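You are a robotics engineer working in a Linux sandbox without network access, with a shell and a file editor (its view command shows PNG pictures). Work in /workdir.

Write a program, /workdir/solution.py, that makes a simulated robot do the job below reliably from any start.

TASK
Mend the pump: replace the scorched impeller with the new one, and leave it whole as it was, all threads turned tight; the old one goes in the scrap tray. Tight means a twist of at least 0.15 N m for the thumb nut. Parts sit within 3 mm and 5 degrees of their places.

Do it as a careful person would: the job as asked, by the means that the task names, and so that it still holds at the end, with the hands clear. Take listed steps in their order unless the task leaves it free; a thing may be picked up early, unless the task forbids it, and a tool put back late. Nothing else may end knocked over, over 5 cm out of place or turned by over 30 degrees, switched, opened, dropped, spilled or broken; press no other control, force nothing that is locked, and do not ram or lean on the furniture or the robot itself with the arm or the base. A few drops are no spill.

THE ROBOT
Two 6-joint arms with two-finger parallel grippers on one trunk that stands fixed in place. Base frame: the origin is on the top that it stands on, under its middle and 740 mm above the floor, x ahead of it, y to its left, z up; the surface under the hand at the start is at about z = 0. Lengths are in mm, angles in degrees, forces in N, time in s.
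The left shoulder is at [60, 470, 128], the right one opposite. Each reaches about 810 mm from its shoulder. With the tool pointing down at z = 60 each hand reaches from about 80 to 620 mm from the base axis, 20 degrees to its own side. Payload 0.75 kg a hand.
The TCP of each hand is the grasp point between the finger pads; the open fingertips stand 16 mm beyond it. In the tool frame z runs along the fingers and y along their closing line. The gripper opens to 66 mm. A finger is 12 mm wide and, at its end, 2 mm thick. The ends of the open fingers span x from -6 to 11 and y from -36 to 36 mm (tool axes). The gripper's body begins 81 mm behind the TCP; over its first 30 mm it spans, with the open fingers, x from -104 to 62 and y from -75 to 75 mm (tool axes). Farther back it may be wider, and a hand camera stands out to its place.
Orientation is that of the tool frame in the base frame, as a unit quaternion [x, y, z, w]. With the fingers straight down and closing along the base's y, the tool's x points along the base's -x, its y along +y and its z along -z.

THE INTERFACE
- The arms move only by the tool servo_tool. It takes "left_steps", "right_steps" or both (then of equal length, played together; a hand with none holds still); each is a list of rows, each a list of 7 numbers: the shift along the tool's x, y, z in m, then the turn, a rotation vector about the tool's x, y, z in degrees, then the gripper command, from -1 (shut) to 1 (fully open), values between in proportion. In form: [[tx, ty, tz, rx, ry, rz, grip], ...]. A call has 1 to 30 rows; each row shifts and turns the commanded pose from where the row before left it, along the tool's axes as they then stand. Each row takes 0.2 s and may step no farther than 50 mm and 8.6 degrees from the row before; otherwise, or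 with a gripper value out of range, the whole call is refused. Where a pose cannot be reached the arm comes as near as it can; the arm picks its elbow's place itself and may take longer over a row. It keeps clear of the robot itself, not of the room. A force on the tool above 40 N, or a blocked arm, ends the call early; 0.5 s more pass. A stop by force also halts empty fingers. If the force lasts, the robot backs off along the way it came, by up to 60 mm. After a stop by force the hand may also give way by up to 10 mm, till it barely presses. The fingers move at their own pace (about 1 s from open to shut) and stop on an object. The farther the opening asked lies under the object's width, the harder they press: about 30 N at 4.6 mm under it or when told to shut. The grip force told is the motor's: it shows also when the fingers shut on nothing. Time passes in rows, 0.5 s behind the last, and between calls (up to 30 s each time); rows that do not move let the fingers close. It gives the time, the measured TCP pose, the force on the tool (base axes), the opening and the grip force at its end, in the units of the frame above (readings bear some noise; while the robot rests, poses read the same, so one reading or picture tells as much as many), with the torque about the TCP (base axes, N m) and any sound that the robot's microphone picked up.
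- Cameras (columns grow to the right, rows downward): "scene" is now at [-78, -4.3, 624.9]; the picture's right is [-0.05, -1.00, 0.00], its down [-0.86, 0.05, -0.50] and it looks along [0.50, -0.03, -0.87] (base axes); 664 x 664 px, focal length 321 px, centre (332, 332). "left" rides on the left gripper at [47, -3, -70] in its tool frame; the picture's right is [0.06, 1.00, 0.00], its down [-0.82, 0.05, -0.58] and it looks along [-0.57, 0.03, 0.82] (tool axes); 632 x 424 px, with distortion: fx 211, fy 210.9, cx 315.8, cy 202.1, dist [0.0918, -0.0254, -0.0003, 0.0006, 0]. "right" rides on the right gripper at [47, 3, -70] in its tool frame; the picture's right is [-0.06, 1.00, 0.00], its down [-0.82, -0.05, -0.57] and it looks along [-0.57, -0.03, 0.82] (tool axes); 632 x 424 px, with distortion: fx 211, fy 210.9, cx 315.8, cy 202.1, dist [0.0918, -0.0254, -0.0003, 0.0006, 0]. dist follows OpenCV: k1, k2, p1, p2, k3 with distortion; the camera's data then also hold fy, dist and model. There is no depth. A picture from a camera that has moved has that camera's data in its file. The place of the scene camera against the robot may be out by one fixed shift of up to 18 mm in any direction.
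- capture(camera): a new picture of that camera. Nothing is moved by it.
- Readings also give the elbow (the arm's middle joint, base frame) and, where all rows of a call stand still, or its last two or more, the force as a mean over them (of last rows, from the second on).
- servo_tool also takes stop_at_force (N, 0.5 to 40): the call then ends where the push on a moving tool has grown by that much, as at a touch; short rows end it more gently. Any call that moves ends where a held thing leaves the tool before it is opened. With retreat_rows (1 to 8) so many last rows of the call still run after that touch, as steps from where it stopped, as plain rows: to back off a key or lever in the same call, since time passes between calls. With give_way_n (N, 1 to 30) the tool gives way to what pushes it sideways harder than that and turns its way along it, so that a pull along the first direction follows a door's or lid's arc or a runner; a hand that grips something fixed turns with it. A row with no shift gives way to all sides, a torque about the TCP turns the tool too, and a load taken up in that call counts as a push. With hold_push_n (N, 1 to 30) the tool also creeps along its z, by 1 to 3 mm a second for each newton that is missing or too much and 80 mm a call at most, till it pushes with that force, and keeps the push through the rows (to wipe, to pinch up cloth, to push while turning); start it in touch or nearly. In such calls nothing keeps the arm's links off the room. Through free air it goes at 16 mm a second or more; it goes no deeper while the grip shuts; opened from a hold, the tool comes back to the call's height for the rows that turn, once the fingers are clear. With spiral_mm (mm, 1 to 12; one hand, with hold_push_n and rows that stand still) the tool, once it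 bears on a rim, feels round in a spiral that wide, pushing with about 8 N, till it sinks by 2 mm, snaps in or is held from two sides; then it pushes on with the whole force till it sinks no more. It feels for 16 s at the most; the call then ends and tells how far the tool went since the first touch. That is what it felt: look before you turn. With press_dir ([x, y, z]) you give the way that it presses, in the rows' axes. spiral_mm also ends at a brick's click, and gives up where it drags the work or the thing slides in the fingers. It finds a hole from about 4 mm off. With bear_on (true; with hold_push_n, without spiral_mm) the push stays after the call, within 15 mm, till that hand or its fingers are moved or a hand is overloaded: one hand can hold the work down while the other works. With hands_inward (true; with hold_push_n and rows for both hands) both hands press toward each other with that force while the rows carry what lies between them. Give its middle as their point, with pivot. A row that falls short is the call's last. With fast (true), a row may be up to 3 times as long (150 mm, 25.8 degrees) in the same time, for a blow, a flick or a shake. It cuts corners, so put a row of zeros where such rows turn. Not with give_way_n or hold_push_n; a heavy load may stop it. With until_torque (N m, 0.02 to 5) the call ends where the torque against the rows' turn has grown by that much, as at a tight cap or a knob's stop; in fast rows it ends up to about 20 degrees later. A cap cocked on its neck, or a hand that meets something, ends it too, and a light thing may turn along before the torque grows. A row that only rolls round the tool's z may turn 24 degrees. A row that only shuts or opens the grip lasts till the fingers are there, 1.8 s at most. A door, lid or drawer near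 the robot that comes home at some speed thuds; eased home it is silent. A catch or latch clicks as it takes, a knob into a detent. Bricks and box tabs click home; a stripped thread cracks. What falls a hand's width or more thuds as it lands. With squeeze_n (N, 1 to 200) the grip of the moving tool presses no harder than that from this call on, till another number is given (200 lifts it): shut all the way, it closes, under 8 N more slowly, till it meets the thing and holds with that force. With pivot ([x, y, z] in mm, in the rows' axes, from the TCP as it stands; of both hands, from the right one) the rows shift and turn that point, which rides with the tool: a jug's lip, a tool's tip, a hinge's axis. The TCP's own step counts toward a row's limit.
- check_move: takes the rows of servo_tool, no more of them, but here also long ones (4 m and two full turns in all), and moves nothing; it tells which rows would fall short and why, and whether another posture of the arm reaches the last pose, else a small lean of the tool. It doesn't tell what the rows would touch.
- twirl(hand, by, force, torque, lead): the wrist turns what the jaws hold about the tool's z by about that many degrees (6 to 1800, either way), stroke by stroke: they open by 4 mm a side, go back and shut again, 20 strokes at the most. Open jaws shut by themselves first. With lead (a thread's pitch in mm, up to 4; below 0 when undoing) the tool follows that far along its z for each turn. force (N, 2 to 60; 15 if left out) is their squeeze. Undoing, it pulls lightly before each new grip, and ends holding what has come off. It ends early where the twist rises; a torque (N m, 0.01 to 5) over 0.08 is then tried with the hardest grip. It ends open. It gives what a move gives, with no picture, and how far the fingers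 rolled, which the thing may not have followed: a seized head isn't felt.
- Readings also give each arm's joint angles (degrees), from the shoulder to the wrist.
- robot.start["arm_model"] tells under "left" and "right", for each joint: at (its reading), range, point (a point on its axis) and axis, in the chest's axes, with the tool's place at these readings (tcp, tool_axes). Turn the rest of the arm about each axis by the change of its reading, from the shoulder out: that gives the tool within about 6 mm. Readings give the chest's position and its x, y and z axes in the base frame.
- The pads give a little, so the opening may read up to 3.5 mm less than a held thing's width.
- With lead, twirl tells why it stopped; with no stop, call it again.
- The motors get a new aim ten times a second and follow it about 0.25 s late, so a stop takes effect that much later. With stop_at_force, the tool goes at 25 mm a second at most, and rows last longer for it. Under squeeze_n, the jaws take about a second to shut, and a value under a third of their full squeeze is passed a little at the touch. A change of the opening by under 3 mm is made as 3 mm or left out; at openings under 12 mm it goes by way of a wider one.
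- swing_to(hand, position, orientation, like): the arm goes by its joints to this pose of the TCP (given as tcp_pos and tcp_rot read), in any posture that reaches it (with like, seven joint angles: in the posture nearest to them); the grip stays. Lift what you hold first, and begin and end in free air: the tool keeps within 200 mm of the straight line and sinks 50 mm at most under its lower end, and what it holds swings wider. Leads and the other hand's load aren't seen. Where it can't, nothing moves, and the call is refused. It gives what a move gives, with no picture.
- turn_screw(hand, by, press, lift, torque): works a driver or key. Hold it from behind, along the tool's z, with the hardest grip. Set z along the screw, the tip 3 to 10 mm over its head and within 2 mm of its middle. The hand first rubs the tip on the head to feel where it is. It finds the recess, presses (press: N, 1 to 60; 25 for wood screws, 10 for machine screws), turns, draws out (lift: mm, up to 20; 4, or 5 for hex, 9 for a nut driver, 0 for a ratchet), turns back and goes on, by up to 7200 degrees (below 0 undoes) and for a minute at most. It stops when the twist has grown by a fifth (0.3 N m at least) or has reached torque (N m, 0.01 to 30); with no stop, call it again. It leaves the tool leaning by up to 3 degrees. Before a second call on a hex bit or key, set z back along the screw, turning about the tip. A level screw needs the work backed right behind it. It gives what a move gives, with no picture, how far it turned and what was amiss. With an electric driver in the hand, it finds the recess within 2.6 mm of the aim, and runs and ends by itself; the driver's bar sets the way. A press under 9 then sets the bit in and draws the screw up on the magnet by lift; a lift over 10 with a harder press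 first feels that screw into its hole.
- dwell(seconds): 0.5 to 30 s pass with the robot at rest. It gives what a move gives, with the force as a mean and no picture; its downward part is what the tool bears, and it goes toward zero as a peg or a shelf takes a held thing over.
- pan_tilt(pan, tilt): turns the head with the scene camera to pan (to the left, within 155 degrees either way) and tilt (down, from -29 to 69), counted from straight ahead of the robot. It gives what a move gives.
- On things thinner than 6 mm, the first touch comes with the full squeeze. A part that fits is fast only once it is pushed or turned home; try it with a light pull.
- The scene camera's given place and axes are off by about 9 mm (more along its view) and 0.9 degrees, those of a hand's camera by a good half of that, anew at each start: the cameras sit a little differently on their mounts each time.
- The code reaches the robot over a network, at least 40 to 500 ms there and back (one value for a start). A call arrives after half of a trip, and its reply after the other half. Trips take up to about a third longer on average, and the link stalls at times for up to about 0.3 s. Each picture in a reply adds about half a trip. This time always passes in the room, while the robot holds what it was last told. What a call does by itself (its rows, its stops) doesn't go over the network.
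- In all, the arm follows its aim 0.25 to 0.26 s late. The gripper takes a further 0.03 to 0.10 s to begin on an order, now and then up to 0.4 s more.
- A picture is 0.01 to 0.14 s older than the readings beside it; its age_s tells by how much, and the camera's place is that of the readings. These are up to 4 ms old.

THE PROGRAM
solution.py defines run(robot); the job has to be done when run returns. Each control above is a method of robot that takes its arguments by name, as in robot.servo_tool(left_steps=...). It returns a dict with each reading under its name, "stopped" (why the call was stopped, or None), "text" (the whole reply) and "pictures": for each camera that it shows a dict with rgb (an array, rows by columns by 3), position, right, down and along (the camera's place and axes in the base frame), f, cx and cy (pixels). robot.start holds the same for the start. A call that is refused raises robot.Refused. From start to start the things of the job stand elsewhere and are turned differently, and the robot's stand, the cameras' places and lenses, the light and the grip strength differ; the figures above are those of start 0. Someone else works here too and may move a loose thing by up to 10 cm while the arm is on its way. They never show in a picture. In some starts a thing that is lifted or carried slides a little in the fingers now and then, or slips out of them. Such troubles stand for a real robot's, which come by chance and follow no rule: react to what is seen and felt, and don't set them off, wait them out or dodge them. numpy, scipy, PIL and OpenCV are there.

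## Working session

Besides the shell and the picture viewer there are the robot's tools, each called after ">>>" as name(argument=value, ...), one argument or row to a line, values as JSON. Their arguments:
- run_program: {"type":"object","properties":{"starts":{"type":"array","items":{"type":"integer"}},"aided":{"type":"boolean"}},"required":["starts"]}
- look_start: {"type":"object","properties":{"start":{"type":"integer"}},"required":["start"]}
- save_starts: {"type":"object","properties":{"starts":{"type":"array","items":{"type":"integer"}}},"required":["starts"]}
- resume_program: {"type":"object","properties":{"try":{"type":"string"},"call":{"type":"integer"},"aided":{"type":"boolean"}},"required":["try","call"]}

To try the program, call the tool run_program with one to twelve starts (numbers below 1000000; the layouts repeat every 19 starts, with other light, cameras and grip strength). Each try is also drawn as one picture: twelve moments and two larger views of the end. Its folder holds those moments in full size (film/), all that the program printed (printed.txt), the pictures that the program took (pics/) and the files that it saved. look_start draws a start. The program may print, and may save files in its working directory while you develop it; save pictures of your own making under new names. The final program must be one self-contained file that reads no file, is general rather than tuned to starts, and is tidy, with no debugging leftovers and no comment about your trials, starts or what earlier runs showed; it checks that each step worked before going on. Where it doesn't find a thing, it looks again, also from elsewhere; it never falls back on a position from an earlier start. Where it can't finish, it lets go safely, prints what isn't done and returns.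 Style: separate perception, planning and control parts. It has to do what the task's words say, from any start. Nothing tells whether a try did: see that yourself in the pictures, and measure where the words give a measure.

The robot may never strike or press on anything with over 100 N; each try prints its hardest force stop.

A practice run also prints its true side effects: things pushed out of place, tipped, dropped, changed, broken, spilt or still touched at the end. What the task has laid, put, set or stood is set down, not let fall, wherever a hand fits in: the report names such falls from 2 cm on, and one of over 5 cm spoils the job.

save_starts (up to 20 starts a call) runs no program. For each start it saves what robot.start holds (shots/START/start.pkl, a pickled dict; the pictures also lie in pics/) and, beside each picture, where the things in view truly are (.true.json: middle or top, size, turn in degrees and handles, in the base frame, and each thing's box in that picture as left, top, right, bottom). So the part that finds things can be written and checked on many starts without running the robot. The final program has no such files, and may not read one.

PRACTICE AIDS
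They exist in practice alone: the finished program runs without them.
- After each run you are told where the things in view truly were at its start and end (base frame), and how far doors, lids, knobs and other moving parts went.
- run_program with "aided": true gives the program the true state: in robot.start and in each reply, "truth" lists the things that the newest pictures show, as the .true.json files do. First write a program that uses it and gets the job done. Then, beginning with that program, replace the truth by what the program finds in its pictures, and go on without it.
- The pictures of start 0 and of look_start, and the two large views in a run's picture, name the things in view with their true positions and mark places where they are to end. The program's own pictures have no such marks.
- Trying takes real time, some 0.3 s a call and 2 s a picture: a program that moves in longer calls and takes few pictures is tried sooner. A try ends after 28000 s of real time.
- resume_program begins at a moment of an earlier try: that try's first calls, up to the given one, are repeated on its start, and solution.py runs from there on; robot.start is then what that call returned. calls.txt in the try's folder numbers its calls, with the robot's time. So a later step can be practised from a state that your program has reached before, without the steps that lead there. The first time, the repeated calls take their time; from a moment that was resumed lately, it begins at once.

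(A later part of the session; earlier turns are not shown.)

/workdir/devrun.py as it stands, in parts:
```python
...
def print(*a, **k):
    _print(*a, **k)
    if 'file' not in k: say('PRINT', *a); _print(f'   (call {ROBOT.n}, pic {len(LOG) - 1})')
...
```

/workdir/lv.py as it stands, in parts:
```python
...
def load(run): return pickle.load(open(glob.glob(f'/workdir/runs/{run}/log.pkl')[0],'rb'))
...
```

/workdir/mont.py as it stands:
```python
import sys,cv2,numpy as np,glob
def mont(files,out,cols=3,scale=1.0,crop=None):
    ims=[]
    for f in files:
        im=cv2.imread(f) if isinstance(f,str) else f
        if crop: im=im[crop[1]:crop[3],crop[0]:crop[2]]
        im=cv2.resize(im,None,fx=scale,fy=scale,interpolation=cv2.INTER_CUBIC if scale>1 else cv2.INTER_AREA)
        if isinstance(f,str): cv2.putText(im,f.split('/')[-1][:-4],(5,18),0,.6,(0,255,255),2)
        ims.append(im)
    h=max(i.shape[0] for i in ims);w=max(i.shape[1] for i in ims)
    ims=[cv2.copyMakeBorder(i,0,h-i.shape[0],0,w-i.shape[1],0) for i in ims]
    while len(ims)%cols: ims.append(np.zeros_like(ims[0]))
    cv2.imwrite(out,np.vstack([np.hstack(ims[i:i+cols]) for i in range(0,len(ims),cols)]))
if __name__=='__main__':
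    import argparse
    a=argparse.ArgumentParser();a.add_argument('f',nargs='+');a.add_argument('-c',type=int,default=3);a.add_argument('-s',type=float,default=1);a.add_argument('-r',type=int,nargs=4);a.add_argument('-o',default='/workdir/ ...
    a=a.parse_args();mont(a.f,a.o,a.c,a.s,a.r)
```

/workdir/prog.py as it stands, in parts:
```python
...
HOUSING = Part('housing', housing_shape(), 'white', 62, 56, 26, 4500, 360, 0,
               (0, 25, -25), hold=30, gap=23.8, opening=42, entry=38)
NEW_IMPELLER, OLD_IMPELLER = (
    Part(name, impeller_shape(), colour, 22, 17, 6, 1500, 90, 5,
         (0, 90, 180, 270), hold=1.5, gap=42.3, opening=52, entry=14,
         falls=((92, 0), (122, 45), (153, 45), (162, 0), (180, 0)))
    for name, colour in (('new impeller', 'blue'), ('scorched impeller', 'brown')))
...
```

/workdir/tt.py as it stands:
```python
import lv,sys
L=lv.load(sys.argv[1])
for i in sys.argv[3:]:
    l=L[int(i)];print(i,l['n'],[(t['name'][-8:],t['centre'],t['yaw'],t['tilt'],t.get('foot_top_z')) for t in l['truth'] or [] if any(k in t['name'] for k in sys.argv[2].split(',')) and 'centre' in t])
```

View /workdir/v/a.png

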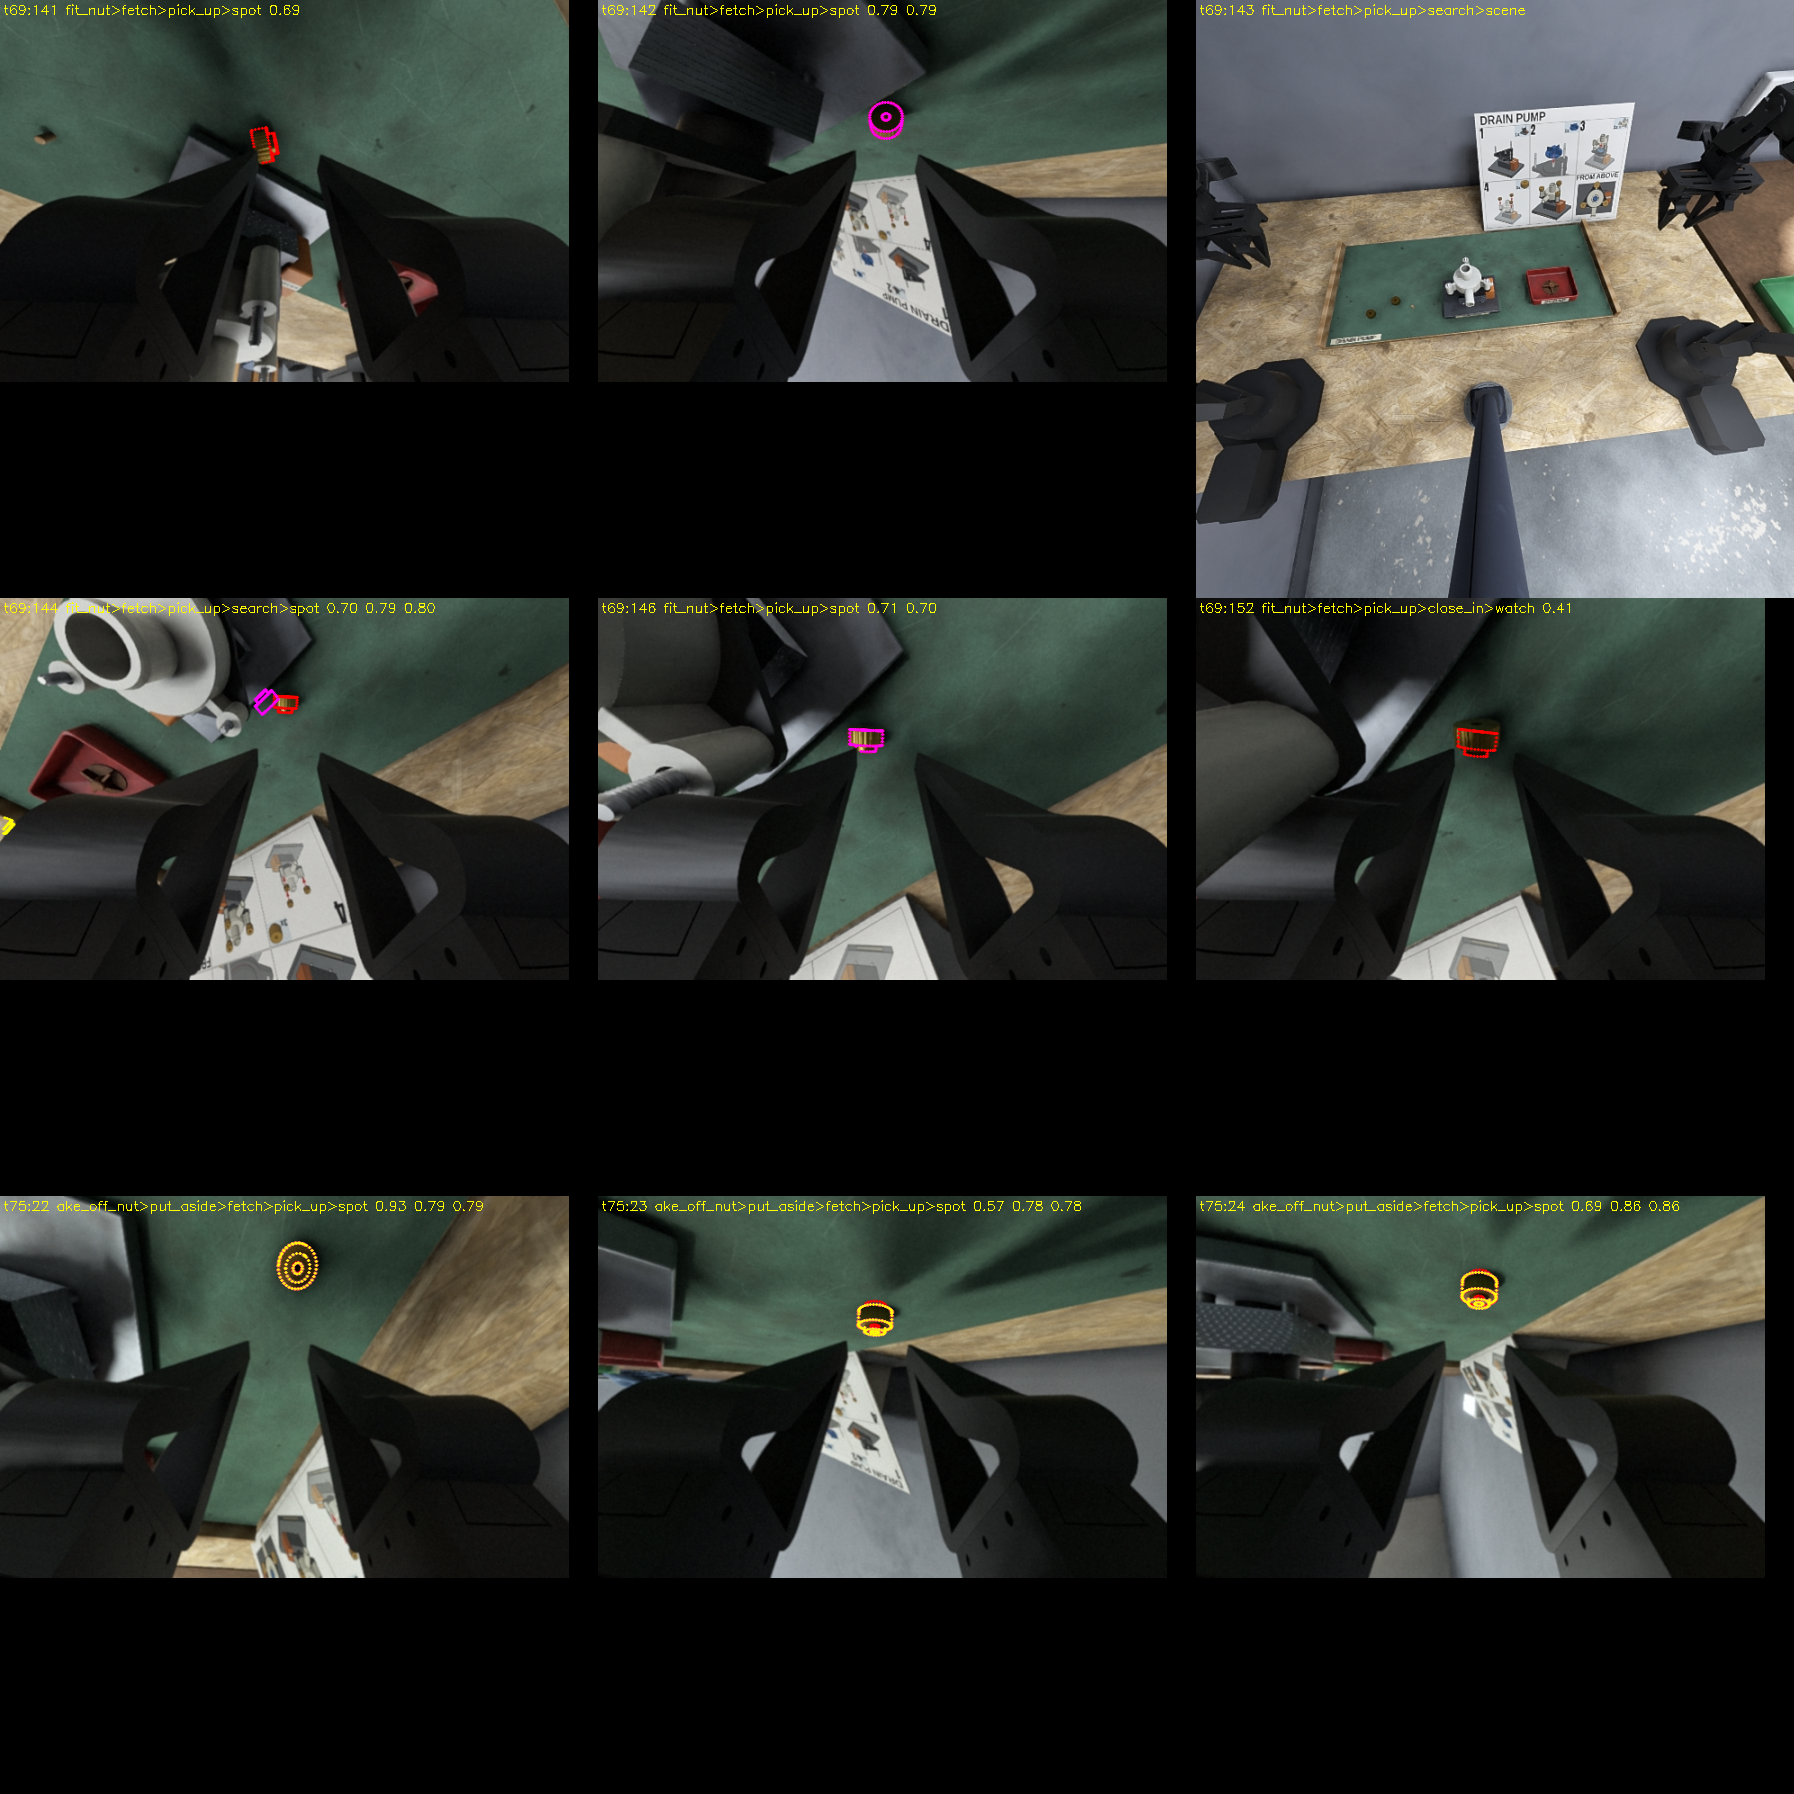

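```bash
cd /workdir && awk '/===== 5/{f=1} f' runs/036_start74/trace.txt | awk '/INJECT/{f=1} f' | grep -v "ENGAGE\|REST" | cut -c1-200 | head -64; python tt.py 036_start74 motor,scorched 86 87 88 90 92 94 96 98 100 102 104 110 114 120; python lv.py 036_start74 86 87 88 92 96 101 108 114 120 -c 3 -s .9
```

```text
[345 t591 p85] INJECT ('drop', 5, 0.7) [ 285.58 -114.34   79.83]
[346 t592 p85]   roll 1 (0, 47.3) True twist -0.01 r tip [ 285.84 -115.36   80.25] F[ 2.   4.3 -0.7] gap 47.8
[347 t594 p85] PRINT the scorched impeller slipped out of the fingers; trying again
[347 t594 p85] RECOVER
[349 t595 p85]   roll 1 (0, 47.3) True twist 0.01 r tip [ 285.77 -115.7    80.65] F[ 0.1  0.3 -0.4] gap 47.2
[350 t599 p85]   follow 12 r tip [ 286.12 -115.68  128.78] F[ 0.2 -0.1 -1.2] gap 47.2 err [ 0.26 -0.11  3.12] j [ 55.  11.  91.   4.  79. -37.]
[350 t599 p85] SEARCH
[351 t602 p85]   follow 15 r tip [ 266.71 -387.93  234.26] F[ 0.6 -0.4 -1.7] gap 47.2 err [-3.68  1.71  4.25] j [ 16. -26. 110.   3.  98.  16.]
[353 t607 p86]   follow 17 r tip [272.39 -62.55 140.07] F[-1.9 -2.8 -1.7] gap 47.2 err [-0.06 -0.15 -0.93] j [60. 18. 78.  4. 85. 15.]
[354 t607 p87]     track scorched impeller 0.41 57 [ 0.37  0.06 -1.56  0.02 -0.01 -1.14]
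[354 t607 p87]     find scorched impeller 0.41 57 [ 269.53  -55.99   -0.11    0.02    0.02 -176.07]
[354 t607 p87]     find scorched impeller 0.6 52 [ 286.68 -138.54   35.93  -75.46   76.99   64.73]
[354 t607 p87]     colour 0.0
[355 t612 p87]   follow 5 r tip [ 285.49 -115.28  105.37] F[2.2 3.  0.5] gap 47.2 err [-0.36  0.53  0.37] j [55. 13. 93.  4. 76.  9.]
[356 t612 p88]     find scorched impeller 1.0 25 [ 265.83  -57.22   27.46 -158.81    7.53   28.02]
[356 t612 p88]     colour 0.8
[356 t612 p88] PICK_UP
[357 t614 p88]   roll 1 (0, 52) True twist 0.01 r tip [ 285.12 -116.72  104.46] F[1.7 2.4 1. ] gap 52.2
[358 t620 p88]   follow 24 r tip [292.22 -78.35  52.88] F[0.7 0.4 1. ] gap 52.2 err [ 2.15 -0.82  0.37] j [  35.   34.   93.   57.   85. -133.]
[359 t620 p89]     track scorched impeller 0.28 8 [ 7.62 18.72  2.15 -0.29  3.95 -2.28]
[359 t620 p89]     find scorched impeller 0.69 66 [253.41 -54.95  28.34 -11.97   2.63 174.41]
[359 t620 p89]     colour 0.03
[359 t620 p89] SEARCH
[360 t628 p89]   follow 24 r tip [ 268.11 -389.83  231.25] F[-0.2  0.6 -1.5] gap 52.2 err [-2.11 -0.16  1.24] j [ 15. -25. 110.   3.  98.  15.]
[362 t633 p90]   follow 17 r tip [270.03 -63.71 138.18] F[-1.7 -3.1 -1.5] gap 52.2 err [-2.06 -1.15 -2.82] j [60. 19. 78.  4. 85. 15.]
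[363 t633 p91]     track scorched impeller 0.8 20 [-2.08  1.01  3.38 -3.03  1.12 -0.78]
[363 t633 p91]     track scorched impeller 0.42 58 [ 0.32  0.25 -1.14  0.    0.   -0.81]
[363 t633 p91]     find scorched impeller 0.42 58 [269.91 -56.4    1.21   0.     0.     3.55]
[363 t633 p91]     colour 0.8
[364 t641 p91]   follow 25 r tip [287.8  -75.75  52.61] F[0.7 1.5 1.1] gap 52.2 err [-0.36  0.02 -1.22] j [  36.   34.   92.   56.   85. -129.]
[365 t641 p92]     track scorched impeller 0.33 10 [ 9.87 12.2  -2.68 -1.86 -1.08 -0.66]
[365 t641 p92]     find scorched impeller 0.7 61 [256.21 -74.81  22.71 -20.64  -7.21 158.81]
[365 t641 p92]     colour 0.01
[365 t641 p92] SEARCH
[366 t648 p92]   follow 25 r tip [ 269.26 -389.52  231.78] F[-0.2  0.8 -1. ] gap 52.2 err [-0.9   0.2   1.77] j [ 15. -25. 110.   3.  98.  15.]
[368 t653 p93]   follow 17 r tip [269.76 -62.33 137.85] F[-2.6 -4.6 -1.2] gap 52.2 err [-2.68  0.22 -3.15] j [61. 19. 78.  4. 85. 15.]
[369 t653 p94]     track scorched impeller 0.65 17 [-0.32 -0.58  2.71 -3.51 -0.21  1.01]
[369 t653 p94]     track scorched impeller 0.4 55 [ 0.61  0.06 -1.89  0.    0.02  1.72]
[369 t653 p94]     find scorched impeller 0.4 55 [270.09 -56.37   0.32   0.01   0.01  91.06]
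[370 t656 p94]   follow 2 r tip [262.75 -54.95 138.16] F[-2.3 -3.6 -1. ] gap 52.2 err [-1.02  1.44 -2.84] j [62. 19. 77.  4. 86. 16.]
[371 t656 p95]     track scorched impeller 0.7 19 [-0.35 -0.01  0.15 -3.03 -2.34 -1.8 ]
[371 t656 p95]     find scorched impeller 1.0 25 [262.02 -61.85  29.59 -17.62 151.91  27.72]
[371 t656 p95]     colour 0.79
[372 t661 p95]   follow 12 r tip [265.23 -47.07  63.86] F[0.4 1.1 0.7] gap 52.2 err [-0.42  1.89 -2.8 ] j [64. 31. 74. -1. 87.  8.]
[373 t661 p96]     track scorched impeller 0.95 21 [-0.48 -0.11  0.42  0.72 -2.15 -0.65]
[373 t661 p96]     find scorched impeller 0.44 58 [264.75 -58.51  25.29 -20.59  13.95  43.13]
[373 t661 p96]     colour 0.82
[373 t661 p96] CLOSE_IN
[374 t665 p96]   follow 7 r tip [259.32 -50.96  46.82] F[-3.2  4.8  4.5] gap 52.9 err [-8.38  5.22  4.84] j [61. 27. 83.  7. 77. 14.]
[377 t668 p96]   settle 3 [-8.42  4.69  3.55  0.63  0.48  1.22] [-14.5  -0.1  11.1]
[379 t669 p97]     track scorched impeller 1.0 20 [ 0.95  1.98  1.    0.23 -0.82 -0.27]
[380 t670 p97]   settle 1 [-8.38  2.5   2.24  0.25  1.08  1.63] [-17.9  -2.5  10.8]
[382 t670 p98]     track scorched impeller 1.0 20 [-0.09  0.09 -0.02  0.54 -0.19  0.19]
[382 t670 p98]   settle 0 [-8.08  2.65  2.27 -0.29  1.26  1.45] [-14.2   0.8   6.2]
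[384 t672 p99]     track scorched impeller 1.0 21 [ 0.39  0.28 -0.68  1.72 -0.78  0.51]
[384 t672 p99]   settle 0 [-8.03  3.16  2.68 -2.03  2.02  0.96] [-13.9  -0.5   5.6]
[386 t673 p100]     track scorched impeller 1.0 21 [ 0.35  0.31 -0.63  1.57 -0.83  0.4 ]
[386 t673 p100]   settle 0 [-7.93  3.57  3.08 -3.63  2.79  0.58] [-13.8  -1.1   5.9]
[388 t674 p101]     track scorched impeller 1.0 21 [-0.12 -0.2   0.45 -0.09  0.   -0.04]
[388 t674 p101] PRINT the fingers do not get round the scorched impeller; trying again
[388 t674 p101] RECOVER
[390 t676 p101]   roll 1 (0, 63.8) True twist 0.48 r tip [263.93 -54.88  45.26] F[-12.8  -4.    6.2] gap 64.6
[391 t679 p101]   follow 12 r tip [275.41 -61.36  74.48] F[-4.5  4.4 -5. ] gap 64.6 err [ 11.42  -5.97 -15.82] j [59. 27. 78.  5. 84. 16.]
[391 t679 p101] SEARCH
86 352 [('impeller', [265.0, -65.0, 21.0], -18.0, 138, [-5.0, 48.0]), ('mp motor', [278.0, 18.0, 67.0], -89.0, 0, [11.0, 123.0])]
87 354 [('impeller', [265.0, -65.0, 21.0], -18.0, 138, [-5.0, 48.0]), ('mp motor', [278.0, 18.0, 67.0], -89.0, 0, [11.0, 123.0])]
88 356 [('impeller', [265.0, -65.0, 21.0], -18.0, 138, [-5.0, 48.0]), ('mp motor', [278.0, 18.0, 67.0], -89.0, 0, [11.0, 123.0])]
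90 361 [('impeller', [265.0, -65.0, 21.0], -18.0, 138, [-5.0, 48.0]), ('mp motor', [278.0, 18.0, 67.0], -89.0, 0, [11.0, 123.0])]
92 365 [('impeller', [265.0, -65.0, 21.0], -18.0, 138, [-5.0, 48.0]), ('mp motor', [278.0, 18.0, 67.0], -89.0, 0, [11.0, 123.0])]
94 369 [('impeller', [265.0, -65.0, 21.0], -18.0, 138, [-5.0, 48.0]), ('mp motor', [278.0, 18.0, 67.0], -89.0, 0, [11.0, 123.0])]
96 373 [('impeller', [265.0, -65.0, 21.0], -18.0, 138, [-5.0, 48.0]), ('mp motor', [278.0, 18.0, 67.0], -89.0, 0, [11.0, 123.0])]
98 382 [('impeller', [265.0, -65.0, 21.0], -18.0, 138, [-5.0, 48.0]), ('mp motor', [279.0, 18.0, 67.0], -89.0, 0, [11.0, 123.0])]
100 386 [('impeller', [265.0, -65.0, 21.0], -18.0, 138, [-5.0, 48.0]), ('mp motor', [279.0, 18.0, 67.0], -89.0, 0, [11.0, 123.0])]
102 393 [('impeller', [271.0, -75.0, 22.0], -18.0, 141, [-4.0, 47.0]), ('mp motor', [287.0, 11.0, 67.0], -81.0, 0, [11.0, 123.0])]
104 398 [('impeller', [271.0, -75.0, 22.0], -18.0, 141, [-4.0, 47.0]), ('mp motor', [287.0, 11.0, 67.0], -81.0, 0, [11.0, 123.0])]
110 410 [('impeller', [271.0, -75.0, 22.0], -18.0, 141, [-4.0, 47.0]), ('mp motor', [287.0, 11.0, 67.0], -81.0, 0, [11.0, 123.0])]
114 418 [('impeller', [271.0, -75.0, 22.0], -18.0, 141, [-4.0, 47.0]), ('mp motor', [287.0, 11.0, 67.0], -81.0, 0, [11.0, 123.0])]
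120 438 [('impeller', [271.0, -75.0, 22.0], -18.0, 141, [-4.0, 47.0]), ('mp motor', [287.0, 11.0, 67.0], -81.0, 0, [11.0, 123.0])]
```

View /workdir/v/a.png

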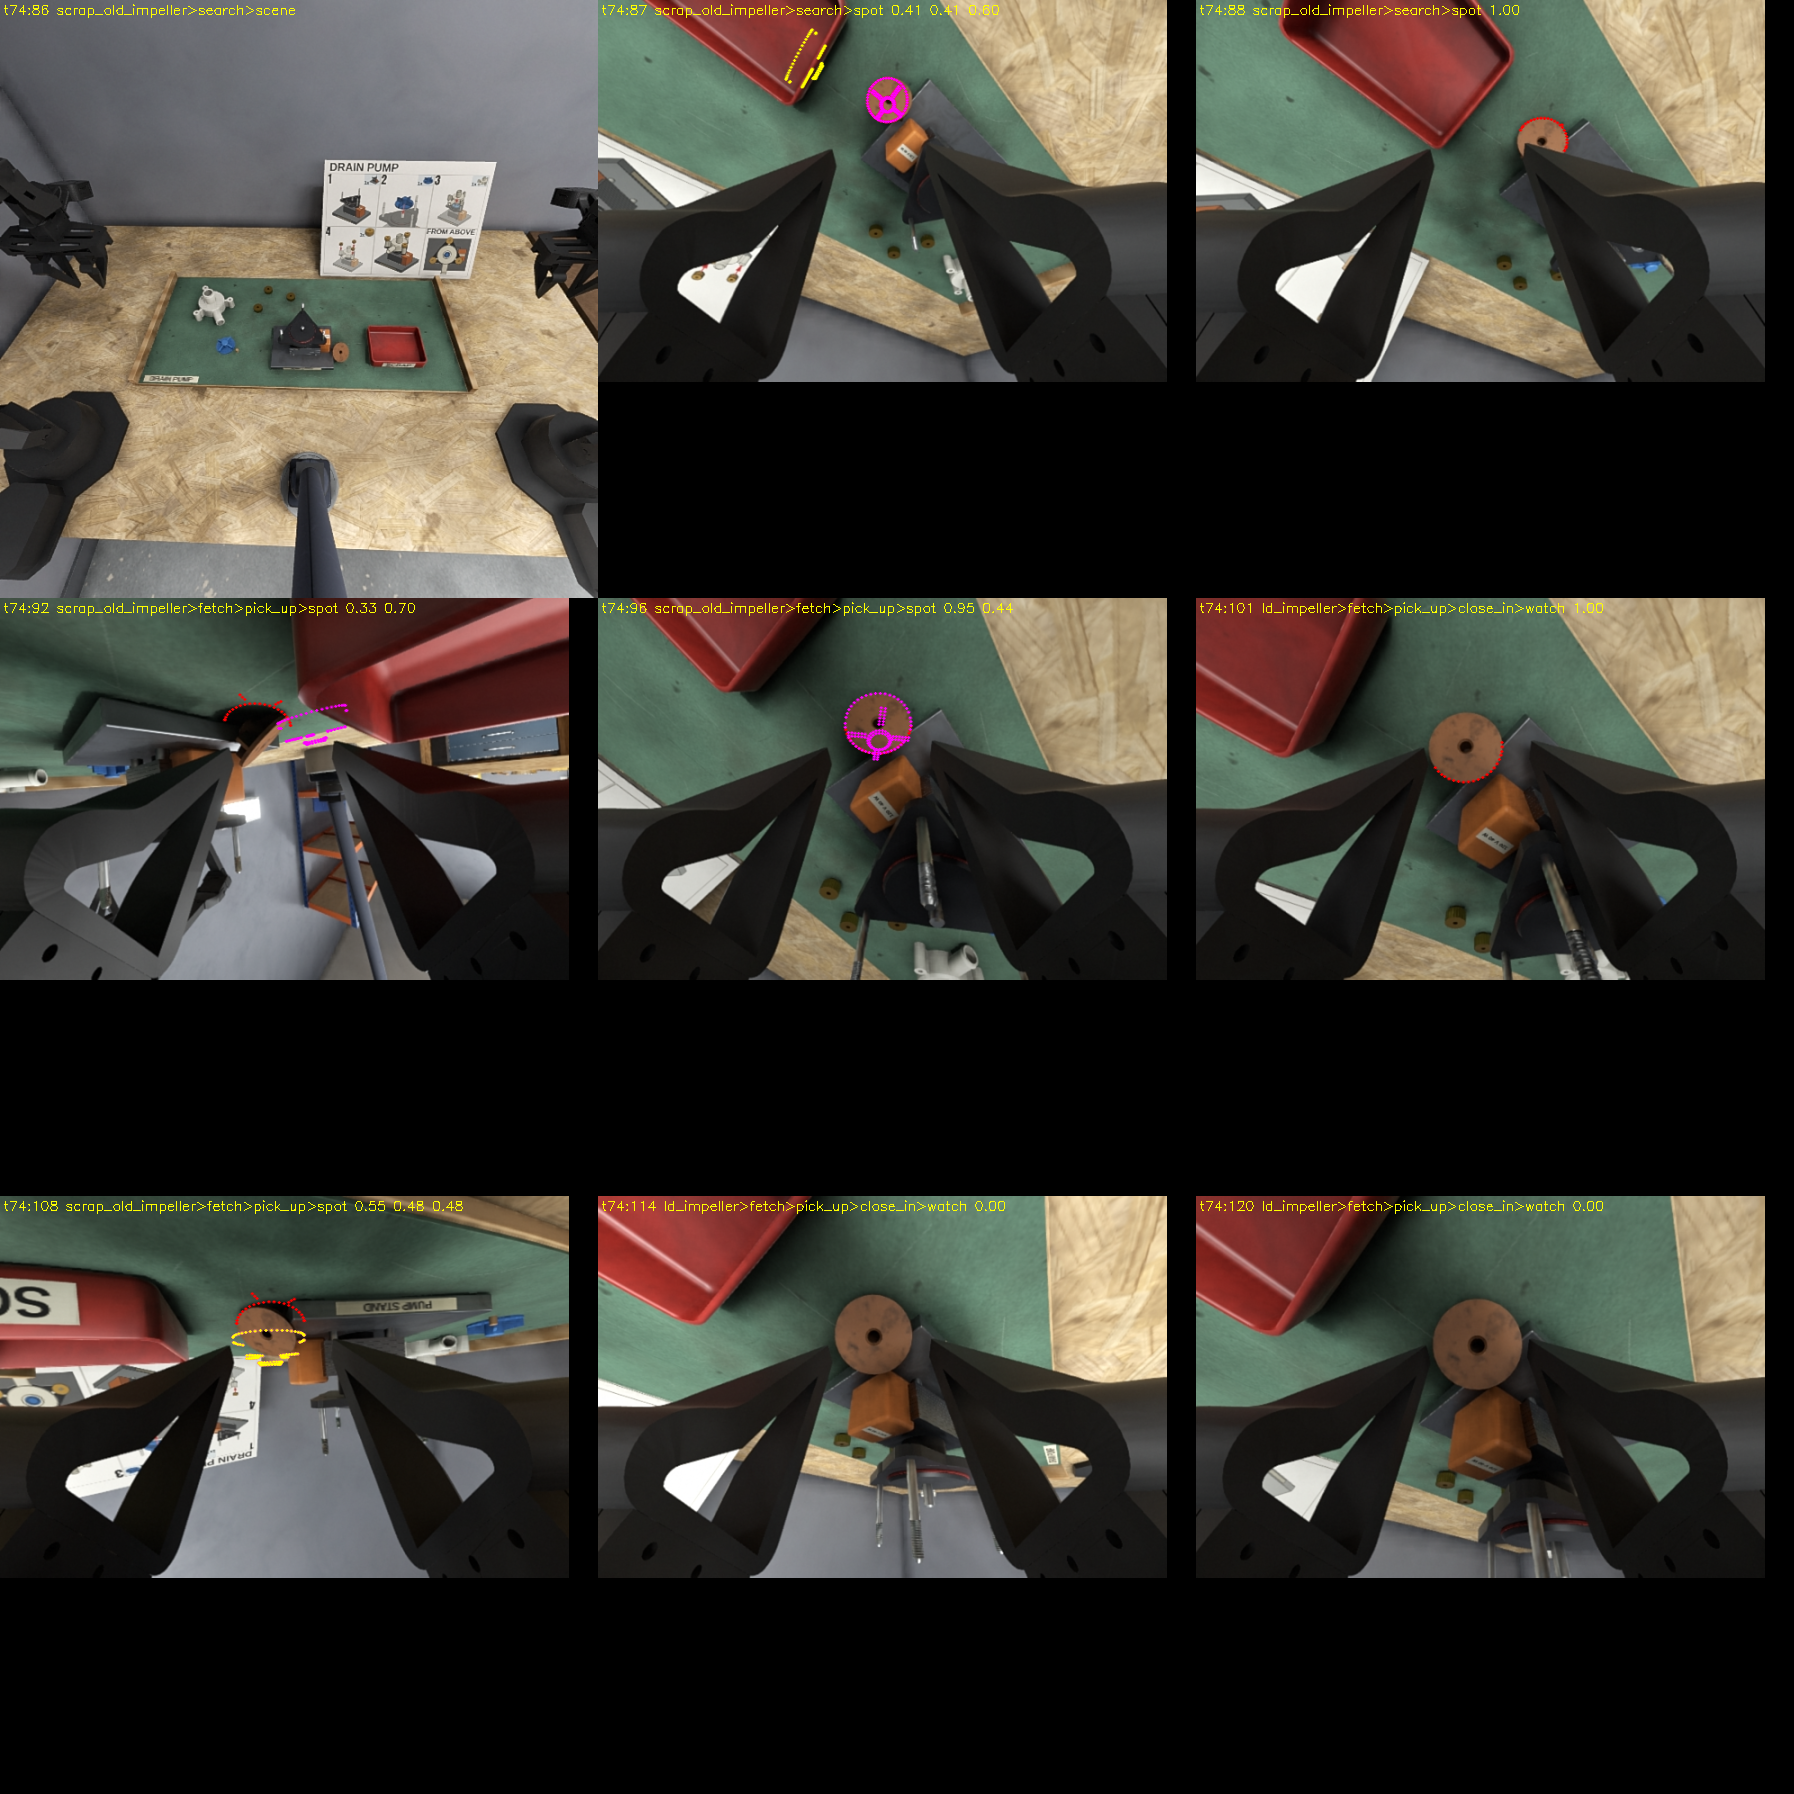

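```bash
cd /workdir && cat > t36.py <<'E'
import lv, numpy as np
from prog import *
from scipy.spatial import ConvexHull
np.set_printoptions(precision=2, suppress=True, linewidth=200)
def rests(part, com):
    pts = part.hull; h = ConvexHull(pts); out = {}
    for eq, tri in zip(h.equations, h.simplices):
        n = eq[:3]; foot = com - n * (n @ com + eq[3]); a, b, c = pts[tri]
        w = np.linalg.lstsq(np.column_stack([b - a, c - a]), foot - a, rcond=None)[0]
        if w.min() > -.02 and w.sum() < 1.02: out[round(np.degrees(np.arccos(-n[2]))), round(-np.degrees(np.arctan2(n[1], n[0])))] = round(-(n @ com + eq[3]), 1)
    return out
print(rests(HOUSING, np.array([-2., 0, 19])))
print(rests(NEW_IMPELLER, np.array([0, 0, 5.])))
import pickle
s=pickle.load(open('shots/0/start.pkl','rb')); print(s['arm_model']['left']['range'])
E
python t36.py; python lv.py 036_start76 68 -c 1 -s 4 -r 400 50 632 260 -n
```

```text
{(124, -58): np.float64(32.5), (141, -142): np.float64(36.2), (141, 142): np.float64(36.2), (124, 57): np.float64(32.5), (90, -58): np.float64(34.4), (145, -112): np.float64(37.3), (145, 113): np.float64(37.3), (90, -112): np.float64(54.6), (90, 58): np.float64(34.4), (149, -180): np.float64(37.4), (90, -133): np.float64(51.9), (180, -180): np.float64(37.2), (145, 0): np.float64(38.9), (90, 0): np.float64(57.4), (0, 0): np.float64(19.0), (90, 113): np.float64(54.6), (90, 133): np.float64(51.9), (90, -180): np.float64(66.0)}
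{(153, -135): np.float64(13.5), (91, -90): np.float64(21.6), (153, 45): np.float64(13.5), (0, 0): np.float64(5.0), (91, 90): np.float64(21.6), (91, -180): np.float64(21.6), (91, 0): np.float64(21.6), (153, -45): np.float64(13.5), (180, -180): np.float64(12.0), (153, 135): np.float64(13.5)}
[[-175.0, 175.0], [-104.0, 70.0], [0.0, 0.0], [2.0, 178.0], [-175.0, 175.0], [-105.0, 126.0], [-175.0, 175.0]]
```

View /workdir/v/a.png

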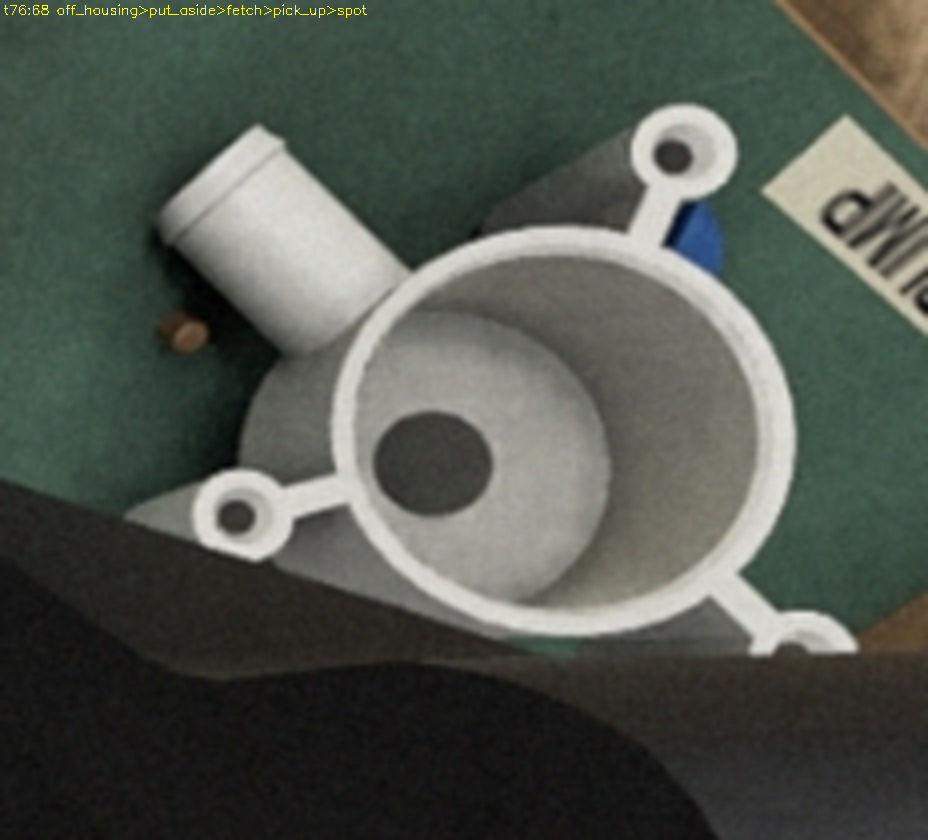

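```bash
cd /workdir; ls; wc -l src/*; cat mk.sh; cat ed.py
```

```text
F.pkl
G.pkl
G7.pkl
G9.pkl
X6.pkl
arm.py
base.py
build.sh
cfg.py
cfg_f.py
cfg_f1.py
cfg_r.py
cl.py
col.pkl
common.py
dev.py
devrun.py
e1.py
e2.py
e3.py
ed.py
exp1.py
exp10.py
exp11.py
exp12.py
exp13.py
exp14.py
exp2.py
exp3.py
exp4.py
exp5.py
exp6.py
exp7.py
exp8.py
exp9.py
fit1.py
fit2.py
fit3.py
fit4.py
fit5.py
fit6.py
fit7.py
fit8.py
fit9.py
g1.py
hand.py
inj
ins.pkl
ins.sh
kin.py
logview.py
lv.py
mk.sh
models.py
mont.py
nuts.pkl
o1.txt
o2.txt
ph.sh
pics
plot.py
plot2.py
pm.py
poses6.pkl
prog.py
reg1.py
reg2.py
replay.py
replay2.py
runs
shots
solution.py
src
src_021
src_022
src_023
src_026
src_030
start0
t1.py
t10.py
t11.py
t12.py
t13.py
t14.py
t15.py
t16.py
t17.py
t18.py
t19.py
t2.py
t20.py
t21.py
t22.py
t23.py
t24.py
t25.py
t26.py
t27.py
t28.py
t29.py
t3.py
t30.py
t31.py
t32.py
t33.py
t33.txt
t34.py
t35.py
t36.py
t4.py
t5.py
t6.py
t7.py
t8.py
t9.py
tr.sh
tt.py
v
vis.py
xh.py
xinj.py
xp.py
xq.py
xw.py
  148 src/1_geometry.py
  250 src/2_models.py
  345 src/3_perception.py
  255 src/4_control.py
  299 src/5_planning.py
  697 src/6_job.py
 1994 total
#!/bin/bash
# mk.sh [extra files]: prog.py is the bare program, solution.py the program plus extras
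cat /workdir/src/[1-9]_*.py > /workdir/prog.py
cat /workdir/prog.py "$@" > /workdir/solution.py
def sub(path, old, new):
    path='/workdir/src/'+path
    s=open(path).read()
    assert s.count(old)==1, (path, old, s.count(old))
    open(path,'w').write(s.replace(old,new))
def block(path, first, after, new):
    path='/workdir/src/'+path
    s=open(path).read()
    assert s.count(first)==1, (path, first, s.count(first))
    a=s.index(first); b=s.index(after,a+1) if after else len(s)
    open(path,'w').write(s[:a]+new+s[b:])
```

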